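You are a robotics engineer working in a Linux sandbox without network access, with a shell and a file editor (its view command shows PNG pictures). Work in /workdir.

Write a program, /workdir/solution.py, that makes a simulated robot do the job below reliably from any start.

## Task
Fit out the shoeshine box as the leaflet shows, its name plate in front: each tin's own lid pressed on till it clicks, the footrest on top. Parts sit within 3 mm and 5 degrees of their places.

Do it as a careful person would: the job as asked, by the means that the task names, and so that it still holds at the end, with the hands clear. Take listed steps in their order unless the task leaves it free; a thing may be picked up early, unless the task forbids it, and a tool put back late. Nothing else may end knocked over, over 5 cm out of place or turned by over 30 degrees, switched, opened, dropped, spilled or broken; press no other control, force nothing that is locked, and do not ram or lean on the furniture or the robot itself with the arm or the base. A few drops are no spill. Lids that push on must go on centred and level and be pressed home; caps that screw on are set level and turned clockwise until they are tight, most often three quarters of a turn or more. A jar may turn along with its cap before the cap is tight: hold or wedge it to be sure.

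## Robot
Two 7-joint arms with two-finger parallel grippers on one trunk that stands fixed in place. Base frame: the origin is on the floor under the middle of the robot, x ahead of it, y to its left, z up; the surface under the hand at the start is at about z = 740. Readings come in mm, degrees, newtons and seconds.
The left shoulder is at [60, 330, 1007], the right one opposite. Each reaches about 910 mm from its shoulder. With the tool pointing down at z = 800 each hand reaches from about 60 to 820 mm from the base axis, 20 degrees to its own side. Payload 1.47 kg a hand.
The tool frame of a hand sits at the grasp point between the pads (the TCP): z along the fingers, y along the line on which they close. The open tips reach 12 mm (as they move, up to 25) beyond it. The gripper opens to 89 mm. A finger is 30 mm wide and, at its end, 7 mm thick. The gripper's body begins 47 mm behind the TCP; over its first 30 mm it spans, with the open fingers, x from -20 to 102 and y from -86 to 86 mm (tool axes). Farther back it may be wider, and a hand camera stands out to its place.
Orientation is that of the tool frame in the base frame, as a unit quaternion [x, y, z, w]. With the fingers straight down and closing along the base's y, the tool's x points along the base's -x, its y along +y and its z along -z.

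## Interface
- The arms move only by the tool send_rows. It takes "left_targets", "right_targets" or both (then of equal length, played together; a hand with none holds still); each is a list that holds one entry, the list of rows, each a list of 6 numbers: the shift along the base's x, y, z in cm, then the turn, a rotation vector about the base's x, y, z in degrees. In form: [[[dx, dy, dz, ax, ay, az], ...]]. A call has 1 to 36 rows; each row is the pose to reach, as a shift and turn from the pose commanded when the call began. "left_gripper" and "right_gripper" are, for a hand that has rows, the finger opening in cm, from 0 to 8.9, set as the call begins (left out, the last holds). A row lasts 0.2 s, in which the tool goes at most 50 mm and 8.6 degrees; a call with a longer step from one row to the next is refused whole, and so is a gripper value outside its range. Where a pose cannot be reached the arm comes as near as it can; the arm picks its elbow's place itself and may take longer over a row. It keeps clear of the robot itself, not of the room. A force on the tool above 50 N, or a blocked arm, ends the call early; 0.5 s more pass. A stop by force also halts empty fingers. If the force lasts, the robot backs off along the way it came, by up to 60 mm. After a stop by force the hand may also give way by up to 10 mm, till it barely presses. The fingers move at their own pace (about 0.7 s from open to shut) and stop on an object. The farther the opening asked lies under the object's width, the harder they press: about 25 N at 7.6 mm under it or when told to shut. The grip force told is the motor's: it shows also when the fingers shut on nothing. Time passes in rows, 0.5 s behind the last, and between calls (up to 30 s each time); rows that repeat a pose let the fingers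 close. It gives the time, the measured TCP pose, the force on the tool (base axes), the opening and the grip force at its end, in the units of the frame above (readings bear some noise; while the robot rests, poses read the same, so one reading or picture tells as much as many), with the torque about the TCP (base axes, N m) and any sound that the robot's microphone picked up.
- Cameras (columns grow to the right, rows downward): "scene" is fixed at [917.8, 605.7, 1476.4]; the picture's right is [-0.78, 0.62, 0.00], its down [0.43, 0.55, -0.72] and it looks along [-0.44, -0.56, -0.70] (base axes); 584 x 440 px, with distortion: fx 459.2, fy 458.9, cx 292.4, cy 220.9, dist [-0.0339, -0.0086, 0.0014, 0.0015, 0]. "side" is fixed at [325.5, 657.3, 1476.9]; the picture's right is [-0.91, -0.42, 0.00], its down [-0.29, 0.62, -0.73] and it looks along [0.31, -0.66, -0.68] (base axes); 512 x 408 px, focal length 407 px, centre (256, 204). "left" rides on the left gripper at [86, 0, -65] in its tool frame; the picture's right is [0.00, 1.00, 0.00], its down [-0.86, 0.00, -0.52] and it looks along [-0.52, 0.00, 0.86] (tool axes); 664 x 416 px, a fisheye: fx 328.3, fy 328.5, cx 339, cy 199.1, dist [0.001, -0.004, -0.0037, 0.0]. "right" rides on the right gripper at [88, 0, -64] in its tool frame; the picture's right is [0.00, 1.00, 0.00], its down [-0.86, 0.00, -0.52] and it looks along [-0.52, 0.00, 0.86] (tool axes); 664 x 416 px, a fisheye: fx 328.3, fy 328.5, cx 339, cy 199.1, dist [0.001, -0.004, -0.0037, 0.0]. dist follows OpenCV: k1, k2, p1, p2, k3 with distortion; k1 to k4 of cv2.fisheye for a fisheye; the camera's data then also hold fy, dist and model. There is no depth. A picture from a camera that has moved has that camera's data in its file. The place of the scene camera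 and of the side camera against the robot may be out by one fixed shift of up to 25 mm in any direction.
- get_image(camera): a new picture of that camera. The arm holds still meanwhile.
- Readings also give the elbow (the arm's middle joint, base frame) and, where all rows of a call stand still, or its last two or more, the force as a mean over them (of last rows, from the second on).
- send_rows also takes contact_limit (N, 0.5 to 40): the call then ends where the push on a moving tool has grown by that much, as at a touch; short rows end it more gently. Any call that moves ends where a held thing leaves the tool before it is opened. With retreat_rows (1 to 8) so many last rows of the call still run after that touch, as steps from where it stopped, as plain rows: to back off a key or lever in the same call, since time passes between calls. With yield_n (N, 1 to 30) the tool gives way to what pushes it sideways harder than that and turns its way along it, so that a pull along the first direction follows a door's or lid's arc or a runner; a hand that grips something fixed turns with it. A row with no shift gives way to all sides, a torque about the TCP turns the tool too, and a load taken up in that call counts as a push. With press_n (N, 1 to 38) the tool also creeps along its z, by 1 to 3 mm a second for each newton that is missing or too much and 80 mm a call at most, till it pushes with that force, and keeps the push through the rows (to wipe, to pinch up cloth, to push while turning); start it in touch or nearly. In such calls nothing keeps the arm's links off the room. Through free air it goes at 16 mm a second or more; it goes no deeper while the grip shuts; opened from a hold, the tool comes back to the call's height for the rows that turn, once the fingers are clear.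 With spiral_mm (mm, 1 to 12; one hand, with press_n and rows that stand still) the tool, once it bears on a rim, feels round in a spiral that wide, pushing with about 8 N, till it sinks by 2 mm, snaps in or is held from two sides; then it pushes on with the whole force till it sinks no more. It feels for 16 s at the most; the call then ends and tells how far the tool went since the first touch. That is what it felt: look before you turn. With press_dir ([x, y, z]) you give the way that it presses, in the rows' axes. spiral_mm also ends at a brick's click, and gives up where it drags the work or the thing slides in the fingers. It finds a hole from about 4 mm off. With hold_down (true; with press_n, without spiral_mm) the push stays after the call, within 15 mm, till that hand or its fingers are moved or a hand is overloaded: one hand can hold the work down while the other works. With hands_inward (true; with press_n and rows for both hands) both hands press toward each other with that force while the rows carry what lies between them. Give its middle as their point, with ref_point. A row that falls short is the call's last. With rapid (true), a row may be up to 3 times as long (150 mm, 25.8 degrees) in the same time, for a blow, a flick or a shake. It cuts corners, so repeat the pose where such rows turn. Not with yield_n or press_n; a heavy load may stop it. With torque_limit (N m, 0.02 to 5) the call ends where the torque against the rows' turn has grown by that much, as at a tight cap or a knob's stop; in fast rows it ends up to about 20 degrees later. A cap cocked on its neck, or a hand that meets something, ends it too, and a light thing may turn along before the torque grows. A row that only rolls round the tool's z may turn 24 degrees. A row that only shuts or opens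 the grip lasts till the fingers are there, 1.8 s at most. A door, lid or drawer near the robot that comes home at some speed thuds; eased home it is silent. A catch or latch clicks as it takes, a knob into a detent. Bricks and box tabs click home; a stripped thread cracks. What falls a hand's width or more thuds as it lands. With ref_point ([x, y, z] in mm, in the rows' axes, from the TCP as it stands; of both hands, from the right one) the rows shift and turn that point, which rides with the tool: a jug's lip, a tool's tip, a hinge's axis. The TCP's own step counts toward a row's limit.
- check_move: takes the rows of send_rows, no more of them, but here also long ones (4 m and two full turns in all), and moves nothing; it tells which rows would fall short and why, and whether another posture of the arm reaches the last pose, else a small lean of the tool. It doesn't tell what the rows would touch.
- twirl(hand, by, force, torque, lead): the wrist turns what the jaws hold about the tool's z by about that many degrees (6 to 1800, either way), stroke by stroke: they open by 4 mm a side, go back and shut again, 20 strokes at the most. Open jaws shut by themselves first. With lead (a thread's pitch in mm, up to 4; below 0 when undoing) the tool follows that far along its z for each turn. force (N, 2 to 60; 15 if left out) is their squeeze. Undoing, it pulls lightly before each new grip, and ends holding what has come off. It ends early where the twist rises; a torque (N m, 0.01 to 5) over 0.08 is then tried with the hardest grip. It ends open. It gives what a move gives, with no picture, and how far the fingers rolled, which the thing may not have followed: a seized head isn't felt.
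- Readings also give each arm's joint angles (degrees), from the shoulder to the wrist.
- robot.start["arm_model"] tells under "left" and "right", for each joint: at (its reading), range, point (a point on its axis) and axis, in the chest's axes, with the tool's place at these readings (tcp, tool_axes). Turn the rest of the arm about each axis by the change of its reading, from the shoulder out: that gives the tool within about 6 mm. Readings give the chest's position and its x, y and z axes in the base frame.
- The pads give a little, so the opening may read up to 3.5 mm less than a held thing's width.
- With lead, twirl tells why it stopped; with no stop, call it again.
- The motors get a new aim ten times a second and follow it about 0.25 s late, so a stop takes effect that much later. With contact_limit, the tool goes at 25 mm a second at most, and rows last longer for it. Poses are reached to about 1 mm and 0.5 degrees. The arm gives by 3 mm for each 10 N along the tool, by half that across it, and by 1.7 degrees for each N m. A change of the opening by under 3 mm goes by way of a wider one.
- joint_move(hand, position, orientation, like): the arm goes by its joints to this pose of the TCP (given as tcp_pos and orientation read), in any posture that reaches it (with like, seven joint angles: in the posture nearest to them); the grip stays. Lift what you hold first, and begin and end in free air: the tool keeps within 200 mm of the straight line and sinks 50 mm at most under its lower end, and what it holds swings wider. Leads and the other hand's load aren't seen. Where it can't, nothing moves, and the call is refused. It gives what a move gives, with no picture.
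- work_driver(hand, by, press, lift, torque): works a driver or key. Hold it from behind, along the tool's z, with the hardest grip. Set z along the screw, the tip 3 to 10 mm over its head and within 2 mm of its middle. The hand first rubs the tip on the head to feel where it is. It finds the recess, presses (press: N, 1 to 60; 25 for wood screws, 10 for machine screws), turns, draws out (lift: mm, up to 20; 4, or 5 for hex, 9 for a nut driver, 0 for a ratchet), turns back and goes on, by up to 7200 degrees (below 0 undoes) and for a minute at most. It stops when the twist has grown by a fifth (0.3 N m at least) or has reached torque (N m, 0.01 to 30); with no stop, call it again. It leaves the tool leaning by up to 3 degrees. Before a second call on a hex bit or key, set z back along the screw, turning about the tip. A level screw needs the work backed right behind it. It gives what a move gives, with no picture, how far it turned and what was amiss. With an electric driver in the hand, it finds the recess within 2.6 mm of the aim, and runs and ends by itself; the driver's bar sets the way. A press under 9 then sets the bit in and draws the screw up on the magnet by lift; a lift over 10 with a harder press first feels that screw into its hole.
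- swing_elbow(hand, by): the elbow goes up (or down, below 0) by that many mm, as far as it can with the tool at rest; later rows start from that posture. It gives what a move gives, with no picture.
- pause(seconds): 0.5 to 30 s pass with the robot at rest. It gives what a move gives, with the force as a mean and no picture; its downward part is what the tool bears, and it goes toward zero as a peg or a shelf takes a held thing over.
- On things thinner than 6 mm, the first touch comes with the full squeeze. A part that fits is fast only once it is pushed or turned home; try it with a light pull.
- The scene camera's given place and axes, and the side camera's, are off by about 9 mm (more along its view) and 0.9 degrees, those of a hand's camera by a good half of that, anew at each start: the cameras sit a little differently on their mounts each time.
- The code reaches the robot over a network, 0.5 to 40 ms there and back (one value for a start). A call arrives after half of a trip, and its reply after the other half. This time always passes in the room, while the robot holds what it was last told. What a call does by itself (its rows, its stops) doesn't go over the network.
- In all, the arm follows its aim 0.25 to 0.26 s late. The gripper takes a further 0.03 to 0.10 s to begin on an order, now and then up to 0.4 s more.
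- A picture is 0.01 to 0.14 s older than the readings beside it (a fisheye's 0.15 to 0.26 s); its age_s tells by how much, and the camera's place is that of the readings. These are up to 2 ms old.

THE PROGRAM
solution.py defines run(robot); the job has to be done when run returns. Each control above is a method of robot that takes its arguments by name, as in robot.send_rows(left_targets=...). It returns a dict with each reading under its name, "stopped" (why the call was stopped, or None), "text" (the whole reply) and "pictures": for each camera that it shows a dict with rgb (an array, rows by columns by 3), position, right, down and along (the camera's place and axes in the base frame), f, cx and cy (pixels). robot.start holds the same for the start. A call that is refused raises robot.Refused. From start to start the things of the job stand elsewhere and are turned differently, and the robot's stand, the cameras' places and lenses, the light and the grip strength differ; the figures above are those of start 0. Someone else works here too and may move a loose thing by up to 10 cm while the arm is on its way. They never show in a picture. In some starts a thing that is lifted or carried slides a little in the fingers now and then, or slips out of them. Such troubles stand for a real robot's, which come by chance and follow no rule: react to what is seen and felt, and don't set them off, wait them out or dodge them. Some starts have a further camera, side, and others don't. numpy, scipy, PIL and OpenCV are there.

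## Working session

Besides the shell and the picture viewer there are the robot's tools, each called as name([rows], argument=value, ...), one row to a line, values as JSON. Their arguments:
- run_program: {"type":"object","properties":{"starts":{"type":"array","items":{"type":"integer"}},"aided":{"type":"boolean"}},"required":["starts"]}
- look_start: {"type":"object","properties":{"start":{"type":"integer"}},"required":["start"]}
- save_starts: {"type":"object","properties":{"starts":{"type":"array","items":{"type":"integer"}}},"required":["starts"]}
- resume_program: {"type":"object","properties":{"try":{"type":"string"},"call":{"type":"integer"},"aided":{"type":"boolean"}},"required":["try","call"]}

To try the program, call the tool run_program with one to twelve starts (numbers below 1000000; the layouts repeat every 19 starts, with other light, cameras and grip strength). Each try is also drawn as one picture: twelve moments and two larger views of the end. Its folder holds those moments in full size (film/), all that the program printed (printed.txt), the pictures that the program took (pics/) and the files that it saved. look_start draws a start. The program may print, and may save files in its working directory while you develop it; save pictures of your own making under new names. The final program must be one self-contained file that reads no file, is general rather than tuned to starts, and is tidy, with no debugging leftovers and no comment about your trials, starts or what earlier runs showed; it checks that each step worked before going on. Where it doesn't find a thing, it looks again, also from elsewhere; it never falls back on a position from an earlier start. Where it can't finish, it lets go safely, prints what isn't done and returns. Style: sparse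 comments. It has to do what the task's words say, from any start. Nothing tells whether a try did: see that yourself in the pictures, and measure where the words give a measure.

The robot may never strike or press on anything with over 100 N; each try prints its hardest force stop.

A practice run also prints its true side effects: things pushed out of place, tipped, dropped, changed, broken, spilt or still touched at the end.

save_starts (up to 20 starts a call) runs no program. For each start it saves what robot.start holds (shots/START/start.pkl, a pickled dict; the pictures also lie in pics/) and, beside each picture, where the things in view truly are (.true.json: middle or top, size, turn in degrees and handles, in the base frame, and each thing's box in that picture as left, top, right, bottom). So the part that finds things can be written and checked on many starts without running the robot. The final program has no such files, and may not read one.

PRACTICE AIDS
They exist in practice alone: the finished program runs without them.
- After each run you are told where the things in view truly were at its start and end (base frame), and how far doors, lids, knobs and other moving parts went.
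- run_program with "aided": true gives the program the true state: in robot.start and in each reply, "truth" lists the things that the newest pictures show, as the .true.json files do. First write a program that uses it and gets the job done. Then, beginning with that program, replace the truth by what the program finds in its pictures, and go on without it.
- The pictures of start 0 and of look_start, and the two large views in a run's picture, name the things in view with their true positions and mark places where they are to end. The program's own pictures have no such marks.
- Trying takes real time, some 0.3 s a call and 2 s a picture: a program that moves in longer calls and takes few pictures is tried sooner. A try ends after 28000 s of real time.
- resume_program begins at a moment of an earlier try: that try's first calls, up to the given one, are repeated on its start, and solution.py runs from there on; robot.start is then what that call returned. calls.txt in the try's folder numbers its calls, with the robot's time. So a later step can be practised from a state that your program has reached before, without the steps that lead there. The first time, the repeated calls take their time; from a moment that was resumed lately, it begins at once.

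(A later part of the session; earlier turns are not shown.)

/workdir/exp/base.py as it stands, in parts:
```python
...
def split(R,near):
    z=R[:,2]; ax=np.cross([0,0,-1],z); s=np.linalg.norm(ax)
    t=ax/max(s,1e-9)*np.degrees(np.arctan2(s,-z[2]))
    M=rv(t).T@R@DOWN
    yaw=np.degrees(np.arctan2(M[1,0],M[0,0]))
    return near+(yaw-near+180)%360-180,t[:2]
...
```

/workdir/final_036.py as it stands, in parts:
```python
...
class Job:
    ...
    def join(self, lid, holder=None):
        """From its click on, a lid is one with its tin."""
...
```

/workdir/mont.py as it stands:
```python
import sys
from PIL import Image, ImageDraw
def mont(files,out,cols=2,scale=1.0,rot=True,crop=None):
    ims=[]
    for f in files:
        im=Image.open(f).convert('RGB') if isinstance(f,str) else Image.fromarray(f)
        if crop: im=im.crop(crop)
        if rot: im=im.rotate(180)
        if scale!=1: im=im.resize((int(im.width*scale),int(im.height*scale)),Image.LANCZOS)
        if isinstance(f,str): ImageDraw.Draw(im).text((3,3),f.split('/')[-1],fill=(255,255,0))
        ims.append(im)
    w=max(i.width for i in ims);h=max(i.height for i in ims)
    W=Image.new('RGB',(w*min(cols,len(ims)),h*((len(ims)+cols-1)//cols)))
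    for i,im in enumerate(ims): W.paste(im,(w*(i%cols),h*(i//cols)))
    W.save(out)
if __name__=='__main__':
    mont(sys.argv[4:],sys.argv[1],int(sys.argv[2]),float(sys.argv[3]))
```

run_program(starts=[134,135,136,137,138,139])

```text
start 134: the program ran to its end; ended at 1072 s after 624 calls; force stops 0; side effects: none; picture: runs/037_start134/film.png
truly, at the start (base frame, mm): long divider middle [751.0, -167.0, 769.0], turned -90.0 degrees; short divider middle [731.0, 168.0, 769.0], turned -90.0 degrees; footrest post middle [674.0, 159.0, 755.0], turned 170.0 degrees; short divider middle [731.0, -502.0, 769.0], turned -90.0 degrees; footrest post middle [679.0, -341.0, 793.0], turned 0.0 degrees; footrest middle [471.0, -167.0, 757.0], turned -90.0 degrees; small black polish tin middle [501.0, 218.0, 759.0], turned -90.0 degrees; small tan polish tin middle [501.0, 136.0, 759.0], turned -90.0 degrees; small oxblood polish tin middle [501.0, 54.0, 759.0], turned -90.0 degrees; wax dauber middle [616.0, 368.0, 757.0], turned -1.0 degrees; shoe white bottle middle [306.0, -33.0, 786.0], turned 143.0 degrees; small buffing brush middle [673.0, -521.0, 770.0], turned 78.0 degrees; small black polish lid middle [501.0, -470.0, 754.0], turned -90.0 degrees; small tan polish lid middle [501.0, -388.0, 754.0], turned -90.0 degrees; small oxblood polish lid middle [501.0, -552.0, 754.0], turned -90.0 degrees; shoeshine box middle [616.0, -167.0, 774.0], turned -90.0 degrees
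truly, at the end (base frame, mm): long divider middle [616.0, -168.0, 777.0], turned -90.0 degrees; short divider middle [616.0, -122.0, 777.0], turned 0.0 degrees; footrest post middle [616.0, -20.0, 834.0], turned 0.0 degrees; short divider middle [615.0, -213.0, 777.0], turned 0.0 degrees; footrest post middle [616.0, -315.0, 834.0], turned 0.0 degrees; footrest middle [617.0, -167.0, 900.0], turned -90.0 degrees; small black polish tin middle [573.0, -78.0, 767.0], turned -122.0 degrees; small tan polish tin middle [573.0, -168.0, 767.0], turned -87.0 degrees; small oxblood polish tin middle [572.0, -258.0, 767.0], turned -79.0 degrees; wax dauber middle [659.0, -77.0, 791.0], turned 179.0 degrees; shoe white bottle middle [659.0, -169.0, 803.0], turned 105.0 degrees; small buffing brush middle [660.0, -258.0, 778.0], turned -90.0 degrees; small black polish lid middle [573.0, -78.0, 775.0], turned -27.0 degrees; small tan polish lid middle [573.0, -168.0, 775.0], turned -35.0 degrees; small oxblood polish lid middle [572.0, -258.0, 775.0], turned -22.0 degrees; shoeshine box middle [616.0, -168.0, 774.0], turned -90.0 degrees
The box is fitted out.

start 135: the program ran to its end; ended at 1086 s after 613 calls; force stops 0; side effects: none; picture: runs/037_start135/film.png
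truly, at the start (base frame, mm): long divider middle [751.0, -167.0, 769.0], turned -90.0 degrees; short divider middle [731.0, 168.0, 769.0], turned -90.0 degrees; footrest post middle [366.0, -114.0, 746.0], turned -171.0 degrees; short divider middle [731.0, -502.0, 769.0], turned -90.0 degrees; footrest post middle [563.0, -367.0, 755.0], turned -142.0 degrees; footrest middle [471.0, -167.0, 757.0], turned -90.0 degrees; small black polish tin middle [507.0, 204.0, 759.0], turned -91.0 degrees; small tan polish tin middle [501.0, 136.0, 759.0], turned -90.0 degrees; small oxblood polish tin middle [483.0, 51.0, 759.0], turned 10.0 degrees; wax dauber middle [585.0, 99.0, 783.0], turned 169.0 degrees; shoe white bottle middle [491.0, 321.0, 786.0], turned 59.0 degrees; small buffing brush middle [561.0, -480.0, 770.0], turned 91.0 degrees; small black polish lid middle [501.0, -470.0, 754.0], turned -90.0 degrees; small tan polish lid middle [501.0, -388.0, 754.0], turned -90.0 degrees; small oxblood polish lid middle [509.0, -633.0, 751.0], turned 151.0 degrees; shoeshine box middle [616.0, -167.0, 774.0], turned -90.0 degrees
truly, at the end (base frame, mm): long divider middle [616.0, -167.0, 777.0], turned -90.0 degrees; short divider middle [616.0, -122.0, 777.0], turned 0.0 degrees; footrest post middle [616.0, -20.0, 834.0], turned -180.0 degrees; short divider middle [617.0, -212.0, 777.0], turned 0.0 degrees; footrest post middle [616.0, -315.0, 834.0], turned 180.0 degrees; footrest middle [617.0, -167.0, 900.0], turned -90.0 degrees; small black polish tin middle [573.0, -77.0, 767.0], turned -102.0 degrees; small tan polish tin middle [573.0, -167.0, 767.0], turned -103.0 degrees; small oxblood polish tin middle [574.0, -257.0, 767.0], turned 11.0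 degrees; wax dauber middle [659.0, -77.0, 791.0], turned 151.0 degrees; shoe white bottle middle [660.0, -168.0, 803.0], turned 40.0 degrees; small buffing brush middle [660.0, -257.0, 778.0], turned -90.0 degrees; small black polish lid middle [573.0, -77.0, 775.0], turned -32.0 degrees; small tan polish lid middle [573.0, -167.0, 775.0], turned -55.0 degrees; small oxblood polish lid middle [574.0, -257.0, 775.0], turned -106.0 degrees; shoeshine box middle [616.0, -167.0, 774.0], turned -90.0 degrees
the tan tin is no longer where it was
The box is fitted out.

start 136: the program ran to its end; ended at 1066 s after 637 calls; force stops 0; side effects: none; picture: runs/037_start136/film.png
truly, at the start (base frame, mm): long divider middle [751.0, -67.0, 769.0], turned -90.0 degrees; short divider middle [731.0, 268.0, 769.0], turned -90.0 degrees; footrest post middle [415.0, 216.0, 752.0], turned 157.0 degrees; short divider middle [731.0, -402.0, 769.0], turned -90.0 degrees; footrest post middle [386.0, -372.0, 751.0], turned 71.0 degrees; footrest middle [471.0, -67.0, 757.0], turned -90.0 degrees; small black polish tin middle [503.0, 367.0, 759.0], turned -152.0 degrees; small tan polish tin middle [490.0, 244.0, 759.0], turned -30.0 degrees; small oxblood polish tin middle [501.0, 154.0, 759.0], turned -90.0 degrees; wax dauber middle [778.0, 259.0, 783.0], turned 64.0 degrees; shoe white bottle middle [285.0, 185.0, 786.0], turned -98.0 degrees; small buffing brush middle [644.0, -439.0, 770.0], turned 158.0 degrees; small black polish lid middle [501.0, -370.0, 754.0], turned -90.0 degrees; small tan polish lid middle [501.0, -288.0, 754.0], turned -90.0 degrees; small oxblood polish lid middle [501.0, -452.0, 754.0], turned -90.0 degrees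; shoeshine box middle [616.0, -67.0, 774.0], turned -90.0 degrees
truly, at the end (base frame, mm): long divider middle [616.0, -67.0, 777.0], turned -90.0 degrees; short divider middle [617.0, -22.0, 777.0], turned 0.0 degrees; footrest post middle [616.0, 81.0, 834.0], turned 0.0 degrees; short divider middle [617.0, -112.0, 777.0], turned 0.0 degrees; footrest post middle [617.0, -214.0, 834.0], turned -180.0 degrees; footrest middle [616.0, -67.0, 900.0], turned -90.0 degrees; small black polish tin middle [573.0, 23.0, 767.0], turned 164.0 degrees; small tan polish tin middle [573.0, -67.0, 767.0], turned -65.0 degrees; small oxblood polish tin middle [573.0, -157.0, 767.0], turned -88.0 degrees; wax dauber middle [660.0, 23.0, 791.0], turned 11.0 degrees; shoe white bottle middle [659.0, -66.0, 803.0], turned 21.0 degrees; small buffing brush middle [660.0, -157.0, 778.0], turned -90.0 degrees; small black polish lid middle [573.0, 23.0, 775.0], turned -47.0 degrees; small tan polish lid middle [573.0, -67.0, 775.0], turned -48.0 degrees; small oxblood polish lid middle [573.0, -157.0, 775.0], turned -28.0 degrees
The box is fitted out.

start 137: the program ran to its end; ended at 1046 s after 615 calls; force stops 0; side effects: none; picture: runs/037_start137/film.png
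truly, at the start (base frame, mm): long divider middle [751.0, -67.0, 769.0], turned -90.0 degrees; short divider middle [731.0, 268.0, 769.0], turned -90.0 degrees; footrest post middle [310.0, 179.0, 746.0], turned -24.0 degrees; short divider middle [731.0, -402.0, 769.0], turned -90.0 degrees; footrest post middle [401.0, -391.0, 751.0], turned -126.0 degrees; footrest middle [471.0, -67.0, 757.0], turned -90.0 degrees; small black polish tin middle [501.0, 318.0, 759.0], turned -90.0 degrees; small tan polish tin middle [501.0, 236.0, 759.0], turned -90.0 degrees; small oxblood polish tin middle [501.0, 154.0, 759.0], turned -90.0 degrees; wax dauber middle [669.0, 345.0, 783.0], turned 133.0 degrees; shoe white bottle middle [838.0, 172.0, 795.0], turned 89.0 degrees; small buffing brush middle [645.0, -412.0, 770.0], turned 83.0 degrees; small black polish lid middle [489.0, -389.0, 754.0], turned 162.0 degrees; small tan polish lid middle [501.0, -288.0, 754.0], turned -90.0 degrees; small oxblood polish lid middle [501.0, -488.0, 754.0], turned 52.0 degrees; shoeshine box middle [616.0, -67.0, 774.0], turned -90.0 degrees
truly, at the end (base frame, mm): long divider middle [616.0, -67.0, 777.0], turned -90.0 degrees; short divider middle [616.0, -22.0, 777.0], turned 0.0 degrees; footrest post middle [616.0, 81.0, 834.0], turned 0.0 degrees; short divider middle [617.0, -112.0, 777.0], turned 0.0 degrees; footrest post middle [616.0, -214.0, 834.0], turned 180.0 degrees; footrest middle [616.0, -66.0, 900.0], turned -90.0 degrees; small black polish tin middle [572.0, 24.0, 767.0], turned -136.0 degrees; small tan polish tin middle [573.0, -67.0, 767.0], turned -118.0 degrees; small oxblood polish tin middle [573.0, -156.0, 767.0], turned -98.0 degrees; wax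 dauber middle [658.0, 24.0, 791.0], turned 114.0 degrees; shoe white bottle middle [658.0, -66.0, 803.0], turned -3.0 degrees; small buffing brush middle [659.0, -157.0, 778.0], turned -90.0 degrees; small black polish lid middle [572.0, 24.0, 775.0], turned -170.0 degrees; small tan polish lid middle [573.0, -67.0, 775.0], turned -50.0 degrees; small oxblood polish lid middle [573.0, -156.0, 775.0], turned 118.0 degrees
The box is fitted out.

start 138: the program ran to its end; ended at 971 s after 567 calls; force stops 0; side effects: none; picture: runs/037_start138/film.png
truly, at the start (base frame, mm): long divider middle [751.0, -17.0, 769.0], turned -90.0 degrees; short divider middle [731.0, 318.0, 769.0], turned -90.0 degrees; footrest post middle [487.0, 427.0, 755.0], turned 135.0 degrees; short divider middle [731.0, -352.0, 769.0], turned -90.0 degrees; footrest post middle [689.0, -239.0, 755.0], turned 170.0 degrees; footrest middle [471.0, -17.0, 757.0], turned -90.0 degrees; small black polish tin middle [501.0, 368.0, 759.0], turned -90.0 degrees; small tan polish tin middle [485.0, 293.0, 759.0], turned 66.0 degrees; small oxblood polish tin middle [501.0, 204.0, 759.0], turned -90.0 degrees; wax dauber middle [668.0, 314.0, 783.0], turned 81.0 degrees; shoe white bottle middle [588.0, 346.0, 795.0], turned -4.0 degrees; small buffing brush middle [598.0, -303.0, 770.0], turned 10.0 degrees; small black polish lid middle [501.0, -320.0, 754.0], turned -90.0 degrees; small tan polish lid middle [501.0, -238.0, 754.0], turned -90.0 degrees; small oxblood polish lid middle [494.0, -438.0, 754.0], turned -15.0 degrees; shoeshine box middle [616.0, -17.0, 774.0], turned -90.0 degrees
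truly, at the end (base frame, mm): long divider middle [616.0, -17.0, 777.0], turned -90.0 degrees; short divider middle [616.0, 28.0, 777.0], turned 0.0 degrees; footrest post middle [616.0, 131.0, 834.0], turned 0.0 degrees; short divider middle [615.0, -62.0, 777.0], turned 0.0 degrees; footrest post middle [616.0, -165.0, 834.0], turned -180.0 degrees; footrest middle [617.0, -17.0, 900.0], turned -90.0 degrees; small black polish tin middle [573.0, 73.0, 767.0], turned -103.0 degrees; small tan polish tin middle [573.0, -17.0, 767.0], turned 41.0 degrees; small oxblood polish tin middle [573.0, -107.0, 767.0], turned -119.0 degrees; wax dauber middle [658.0, 73.0, 791.0], turned 66.0 degrees; shoe white bottle middle [658.0, -17.0, 803.0], turned -25.0 degrees; small buffing brush middle [659.0, -107.0, 778.0], turned 90.0 degrees; small black polish lid middle [573.0, 73.0, 775.0], turned -50.0 degrees; small tan polish lid middle [573.0, -17.0, 775.0], turned -56.0 degrees; small oxblood polish lid middle [573.0, -107.0, 775.0], turned 43.0 degrees
The box is fitted out.

start 139: the program ran to its end; ended at 1931 s after 1125 calls; force stops 0; side effects: sb bottle on the floor; picture: runs/037_start139/film.png
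truly, at the start (base frame, mm): long divider middle [751.0, -67.0, 769.0], turned -90.0 degrees; short divider middle [731.0, 268.0, 769.0], turned -90.0 degrees; footrest post middle [444.0, 393.0, 754.0], turned 23.0 degrees; short divider middle [731.0, -402.0, 769.0], turned -90.0 degrees; footrest post middle [646.0, -503.0, 755.0], turned 10.0 degrees; footrest middle [471.0, -67.0, 757.0], turned -90.0 degrees; small black polish tin middle [501.0, 318.0, 759.0], turned -90.0 degrees; small tan polish tin middle [501.0, 236.0, 759.0], turned -90.0 degrees; small oxblood polish tin middle [501.0, 154.0, 759.0], turned -90.0 degrees; wax dauber middle [693.0, 146.0, 783.0], turned -169.0 degrees; shoe white bottle middle [597.0, 451.0, 757.0], turned -178.0 degrees; small buffing brush middle [476.0, -547.0, 766.0], turned -64.0 degrees; small black polish lid middle [501.0, -370.0, 754.0], turned -90.0 degrees; small tan polish lid middle [501.0, -288.0, 754.0], turned -90.0 degrees; small oxblood polish lid middle [501.0, -452.0, 754.0], turned -90.0 degrees; shoeshine box middle [616.0, -67.0, 774.0], turned -90.0 degrees
truly, at the end (base frame, mm): long divider middle [597.0, -35.0, 777.0], turned -93.0 degrees; short divider middle [599.0, 10.0, 777.0], turned -3.0 degrees; footrest post middle [442.0, 394.0, 754.0], turned 22.0 degrees; short divider middle [595.0, -79.0, 777.0], turned -3.0 degrees; footrest post middle [646.0, -503.0, 755.0], turned 10.0 degrees; footrest middle [470.0, -67.0, 757.0], turned -90.0 degrees; small black polish tin middle [559.0, 58.0, 767.0], turned -115.0 degrees; small tan polish tin middle [554.0, -33.0, 767.0], turned -121.0 degrees; small oxblood polish tin middle [549.0, -123.0, 767.0], turned -114.0 degrees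; wax dauber middle [644.0, 53.0, 791.0], turned -180.0 degrees; shoe white bottle middle [-18.0, 1968.0, 17.0], turned 101.0 degrees; small buffing brush middle [635.0, -128.0, 778.0], turned 87.0 degrees; small black polish lid middle [559.0, 58.0, 775.0], turned 54.0 degrees; small tan polish lid middle [554.0, -33.0, 775.0], turned -54.0 degrees; small oxblood polish lid middle [549.0, -123.0, 775.0], turned -37.0 degrees
the short divider slipped out of the fingers
the fingers missed the short divider
the short divider does not go into its place
the short divider does not go into its place
the short divider is no longer where it was
the short divider does not go into its place
the short divider is no longer where it was
the box has moved
the short divider does not go into its place
the bottle slipped out of the fingers
Stopped: the bottle is nowhere to be seen
Not done: bottle, post, post, footrest
```

```bash
cd /workdir
python3 - <<'EOF'
s=open('chk.py').read().replace('#MORE','''134:([616,-168,616,-122,616,-20,615,-213,616,-315,617,-167,573,-78,573,-168,572,-258,659,-77,659,-169,660,-258],(616,-167)),
135:([616,-167,616,-122,616,-20,617,-212,616,-315,617,-167,573,-77,573,-167,574,-257,659,-77,660,-168,660,-257],(616,-167)),
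136:([616,-67,617,-22,616,81,617,-112,617,-214,616,-67,573,23,573,-67,573,-157,660,23,659,-66,660,-157],(616,-67)),
137:([616,-67,616,-22,616,81,617,-112,616,-214,616,-66,572,24,573,-67,573,-156,658,24,658,-66,659,-157],(616,-67)),
138:([616,-17,616,28,616,131,615,-62,616,-165,617,-17,573,73,573,-17,573,-107,658,73,658,-17,659,-107],(616,-17)),
#MORE'''); open('chk.py','w').write(s)
import glob,json
P=sorted(glob.glob('runs/037_start139/pics/*.json'),key=lambda p:int(p.split('/')[-1].split('_')[0]))
print(' '.join(p.split('/')[-1][:-5].replace('_left','L').replace('_right','R') for p in P[26:]))
EOF
python3 chk.py | tail -5; awk '{print $4}' runs/037_start139/calls.txt | uniq -c | awk '{n+=$1; if($1>14) printf "%s sends ending at %s; ", $1, n}'
```

```text
074R 076R 078R 084R 092R 115R 117R 120R 122R 124R 127R 132R 141R 143R 146R 148R 150R 153R 155R 157R 159R 162R 164R 166R 171R 177R 179R 182R 184R 186R 188R 190R 193R 195R 199R 209R 210L 222L 255R 257R 259R 261R 263R 266R 280R 287R 366R 378R 380R 382R 385R 387R 389R 391R 393R 395R 400R 408R 417R 419R 421R 426L 428L 430L 435L 442L 452L 462R 464R 467R 469R 471R 473R 478L 480L 482L 487L 490L 492L 494L 496L 498L 500L 504L 511L 525L 538R 540R 542R 545R 547R 549R 554L 556L 558L 563L 565L 567L 569L 572L 574L 576L 580L 588L 613L 615L 617L 638L 640L 642L 644L 646L 648L 652L 658L 660L 662L 664L 667L 739L 749R 752R 754R 756R 758R 760R 765L 767L 769L 774L 781L 809L 811L 813L 815L 817L 819L 823L 830L 840L 842L 844L 846L 848L 850L 854L 861L 874L 876L 878L 881L 883L 885L 889L 897L 909R 911R 913R 915R 917R 919R 923R 931R 940R 942R 944R 946R 948R 950R 954R 961R 972R 974R 976R 978R 980R 983R 987R 994R 1007R 1009R 1011R 1013R 1015R 1017R 1021R 1029R 1039R 1042R 1044R 1048L 1050L 1052L 1056L 1062L 1071L 1073L 1075L 1077L 1079L 1081L 1086L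 1094L 1097L 1099L 1101L 1103L 1105L 1108L 1110L 1112L 1114L 1116L 1118L 1122R 1124R 1126R 1129R 1131R 1133R 1135R 1137R 1139R 1145L 1147L 1149L 1151L 1153L 1155L 1157L 1161R 1163R 1165R 1167R 1169R 1171R 1173R 1175R 1177R 1179R 1183L 1185L 1187L
134 box shift 0.5 turn -0.1 | worst 1.5 bottle
135 box shift 0.4 turn 0.1 | worst 1.1 bottle
136 box shift 0.5 turn 0.2 | worst 0.9 bottle
137 box shift 0.4 turn 0.1 | worst 1.3 bottle
138 box shift 0.0 turn -0.1 | worst 1.1 dauber
19 sends ending at 92; 28 sends ending at 216; 71 sends ending at 320; 23 sends ending at 560; 66 sends ending at 680; 26 sends ending at 751; 
```

View /workdir/runs/037_start139/film.png

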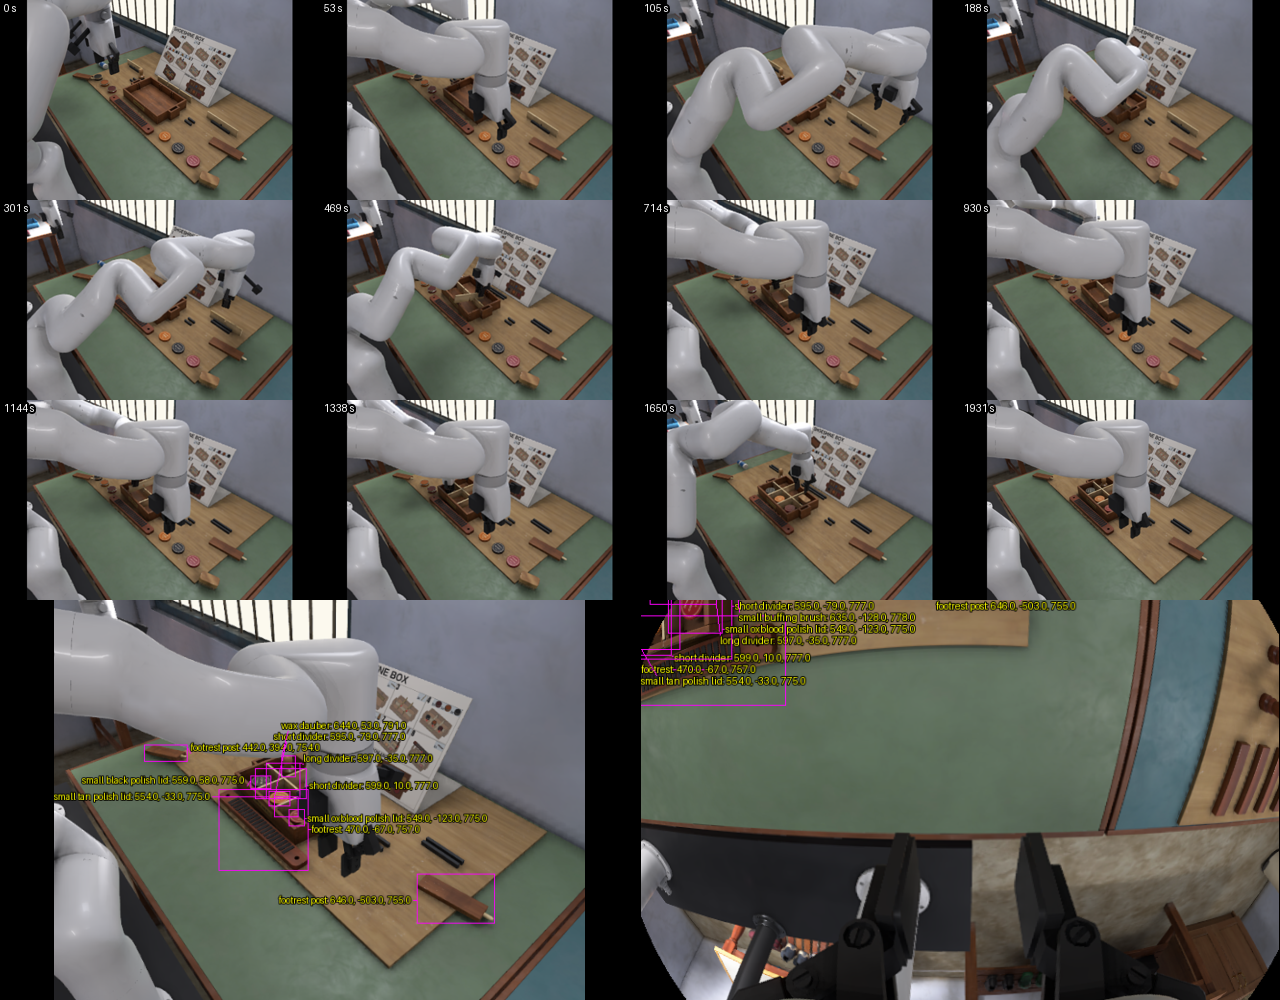

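```bash
cd /workdir && cmp solution.py final_036.py && echo same && ls runs | tail -15 && cat runs/037_start139/printed.txt | head -60 && ls runs/037_start139 && wc -l src/*.py
```

```text
same
035_start123
035_start125
035_start126
036_start128
036_start129
036_start130
036_start131
036_start132
036_start133
037_start134
037_start135
037_start136
037_start137
037_start138
037_start139
the short divider slipped out of the fingers
the fingers missed the short divider
the short divider does not go into its place
the short divider does not go into its place
the short divider is no longer where it was
the short divider does not go into its place
the short divider is no longer where it was
the box has moved
the short divider does not go into its place
the bottle slipped out of the fingers
Stopped: the bottle is nowhere to be seen
Not done: bottle, post, post, footrest
calls.txt
film
film.png
pics
printed.txt
solution.py
   265 src/a_geo.py
   200 src/b_models.py
   590 src/c_view.py
   232 src/d_arm.py
   166 src/e_plan.py
   575 src/f_job.py
   104 src/z_debug.py
  2132 total
```

```bash
cd /workdir; cat pv.py; cat dev.py
```

```text
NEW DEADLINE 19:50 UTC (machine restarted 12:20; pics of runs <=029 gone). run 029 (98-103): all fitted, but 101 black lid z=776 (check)
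101: lid at 776 was latched (no 2nd click, lifts tin) -> fine
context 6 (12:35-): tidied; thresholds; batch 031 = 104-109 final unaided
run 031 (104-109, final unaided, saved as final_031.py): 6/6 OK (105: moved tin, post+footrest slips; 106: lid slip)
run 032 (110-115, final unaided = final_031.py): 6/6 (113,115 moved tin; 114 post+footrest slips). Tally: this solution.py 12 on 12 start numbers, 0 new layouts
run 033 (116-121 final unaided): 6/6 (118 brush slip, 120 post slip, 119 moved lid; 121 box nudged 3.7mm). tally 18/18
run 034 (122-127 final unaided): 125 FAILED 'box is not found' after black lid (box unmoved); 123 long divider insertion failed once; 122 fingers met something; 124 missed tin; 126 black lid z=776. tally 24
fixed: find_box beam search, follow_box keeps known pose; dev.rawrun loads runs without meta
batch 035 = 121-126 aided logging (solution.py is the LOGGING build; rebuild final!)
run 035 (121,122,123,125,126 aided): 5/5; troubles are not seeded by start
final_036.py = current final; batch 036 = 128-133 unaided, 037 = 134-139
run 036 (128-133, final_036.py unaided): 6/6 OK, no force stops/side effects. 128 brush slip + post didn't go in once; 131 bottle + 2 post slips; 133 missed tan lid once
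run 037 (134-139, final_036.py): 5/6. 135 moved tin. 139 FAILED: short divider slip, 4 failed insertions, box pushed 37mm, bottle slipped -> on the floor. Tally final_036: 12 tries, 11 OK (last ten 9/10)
import glob,sys
from PIL import Image
d=glob.glob(f'runs/{sys.argv[1]}*')[0]; K=sys.argv[2:]
W=Image.new('RGB',(3*500,(len(K)+2)//3*313))
for i,k in enumerate(K): W.paste(Image.open(glob.glob(f'{d}/pics/{int(k):03d}_*.png')[0]).resize((500,313)),(i%3*500,i//3*313))
W.save('v/a.png')
import glob,pickle,time,sys
for f in sorted(glob.glob('/workdir/src/[a-y]_*.py')): exec(compile(open(f).read(),f,'exec'))
from PIL import Image
from mont import mont
RUN={s:glob.glob(f'/workdir/runs/00[78]_start{s}')[0] for s in range(19,38)}
def load(d,mounts=None,uniq=True):
    S=pickle.load(open(d+'/shots.pkl','rb')); mounts=mounts or {'left':np.zeros(6),'right':np.zeros(6)}; V=[]
    for p in S:
        if uniq and V and np.linalg.norm(V[-1].tool[:3,3]-p['tcp'][0])<4 : continue
        V.append(View(p,mounts[p['hand']],pose(*p['tcp']),p['width'])); V[-1].side=p['hand']; V[-1].tag=p['tag']
    return V,mounts
def truths(V):
    d={}
    for v in V:
        for t in v.picture['truth'] or []: d.update({(t['name'],tuple(t['centre'])):t} if kind_of(t['name']) in [*SHAPES,'box'] and (t['name']!='post') and t['centre'][1]>-760 else {})
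    return list(d.values())
def draw(v,things,others=(),s=2,crop=None,col=(0,255,255)):
    im=np.clip(v.rgb*(1.1),0,255).astype(np.uint8); im=cv2.resize(im,None,fx=s,fy=s,interpolation=cv2.INTER_CUBIC)
    for t in things:
        _,px,n=v.edges_in_sight(t,list(others))
        for p,k in zip(px,n):
            q=(p+.5)*s-.5; d=np.array([-k[1],k[0]])*1.0
            cv2.line(im,tuple(np.round((q-d)*16).astype(int)),tuple(np.round((q+d)*16).astype(int)),col,1,cv2.LINE_AA,4)
    if crop is not None:
        c,r=crop; c=(v.project(np.array([c],float))[0]*s).astype(int); im=np.pad(im,((2*r,2*r),(2*r,2*r),(0,0)))
        c=np.clip(c,-r,np.array(im.shape[1::-1])-3*r-1); im=im[c[1]+r:c[1]+3*r,c[0]+r:c[0]+3*r]
    return im
np.set_printoptions(precision=2,suppress=True,linewidth=170)
def kind_of(n):
    for k,v in (('lid',None),('tin',None),('post','post'),('brush','brush'),('bottle','bottle'),('dauber','dauber'),('box','box')):
        if k in n and (k!='tin' or n.endswith('tin')): return v or n.split()[1]+' '+k
    return n
def true_thing(t):
    """pose from truth when it is unambiguous, else None"""
    k=kind_of(t['name'])
    if k not in SHAPES: return None
    sh=SHAPES[k]
    if k=='post':
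        if t['tilt']==90: R=rot(0,0,t['yaw'])@rot(90,0,0)
        elif t['tilt']==0: R=rot(0,0,t['yaw'])
        else: return None
    elif t['tilt']==0: R=rot(0,0,t['yaw']+90)
    else: return None
    return Thing(k,sh,pose(np.array(t['centre'])-R@sh.centre,R))
def loadrun(d):
    """views of a run of the real program; .meta holds the state at the time"""
    if not d.startswith('/'): d=glob.glob(f'/workdir/runs/{d}*')[0]
    M=pickle.load(open(d+'/meta.pkl','rb')); P=[p for p in sorted(glob.glob(d+'/pics/*.png'),key=lambda p:int(p.split('/')[-1].split('_')[0])) if '/000_' not in p]
    assert len(P)==len(M),(len(P),len(M))
    class L:
        cache={}
        def __len__(s): return len(M)
        def __getitem__(s,k):
            if k not in s.cache:
                m=M[k]; v=View(dict(m['cam'],rgb=np.array(Image.open(P[k]).convert('RGB'))),m['mount'],m['tool'],m['width']); v.meta=m; s.cache[k]=v
            return s.cache[k]
    return L()
def scene(m):
    return [Thing(n,{'bench':BENCH,'box':BOX}.get(n) or SHAPES[n],T) for n,T in m['things'] if T is not None]
def save(im,name): Image.fromarray(im).save('/workdir/v/'+name)
import json
def rawrun(d,width=60):
    """views of a run without meta.pkl, by call number, calibrated from its survey"""
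    d=glob.glob(f'/workdir/runs/{d}*')[0]; mounts={'left':np.zeros(6),'right':np.zeros(6)}
    P={int(p.split('/')[-1].split('_')[0]):p for p in glob.glob(d+'/pics/*.png') if '/000_' not in p}
    def view(k,w=width):
        c=json.load(open(P[k][:-3]+'json')); side=P[k].split('_')[-1][:-4]
        tool=pose(c['position'],np.array([c['right'],c['down'],c['along']]).T)@inv(pose((87,0,-65),np.array([[0,1,0],[-.855,0,-.519],[-.519,0,.855]]).T))
        v=View(dict(c,rgb=np.array(Image.open(P[k]).convert('RGB'))),mounts[side],tool,w); v.side=side; return v
    K=sorted(P); S=[view(k,89) for k in K[:22]]
    bench=Thing('bench',BENCH,pose((640,0,BOARD_Z))); box=Thing('box',BOX,find_box(S[:4],[bench])); rough=box.T
    sup=calibrate(box,S); bench.T=pose(box.T[:3,3])
    return view,K,bench,box,sup,mounts,rough
```

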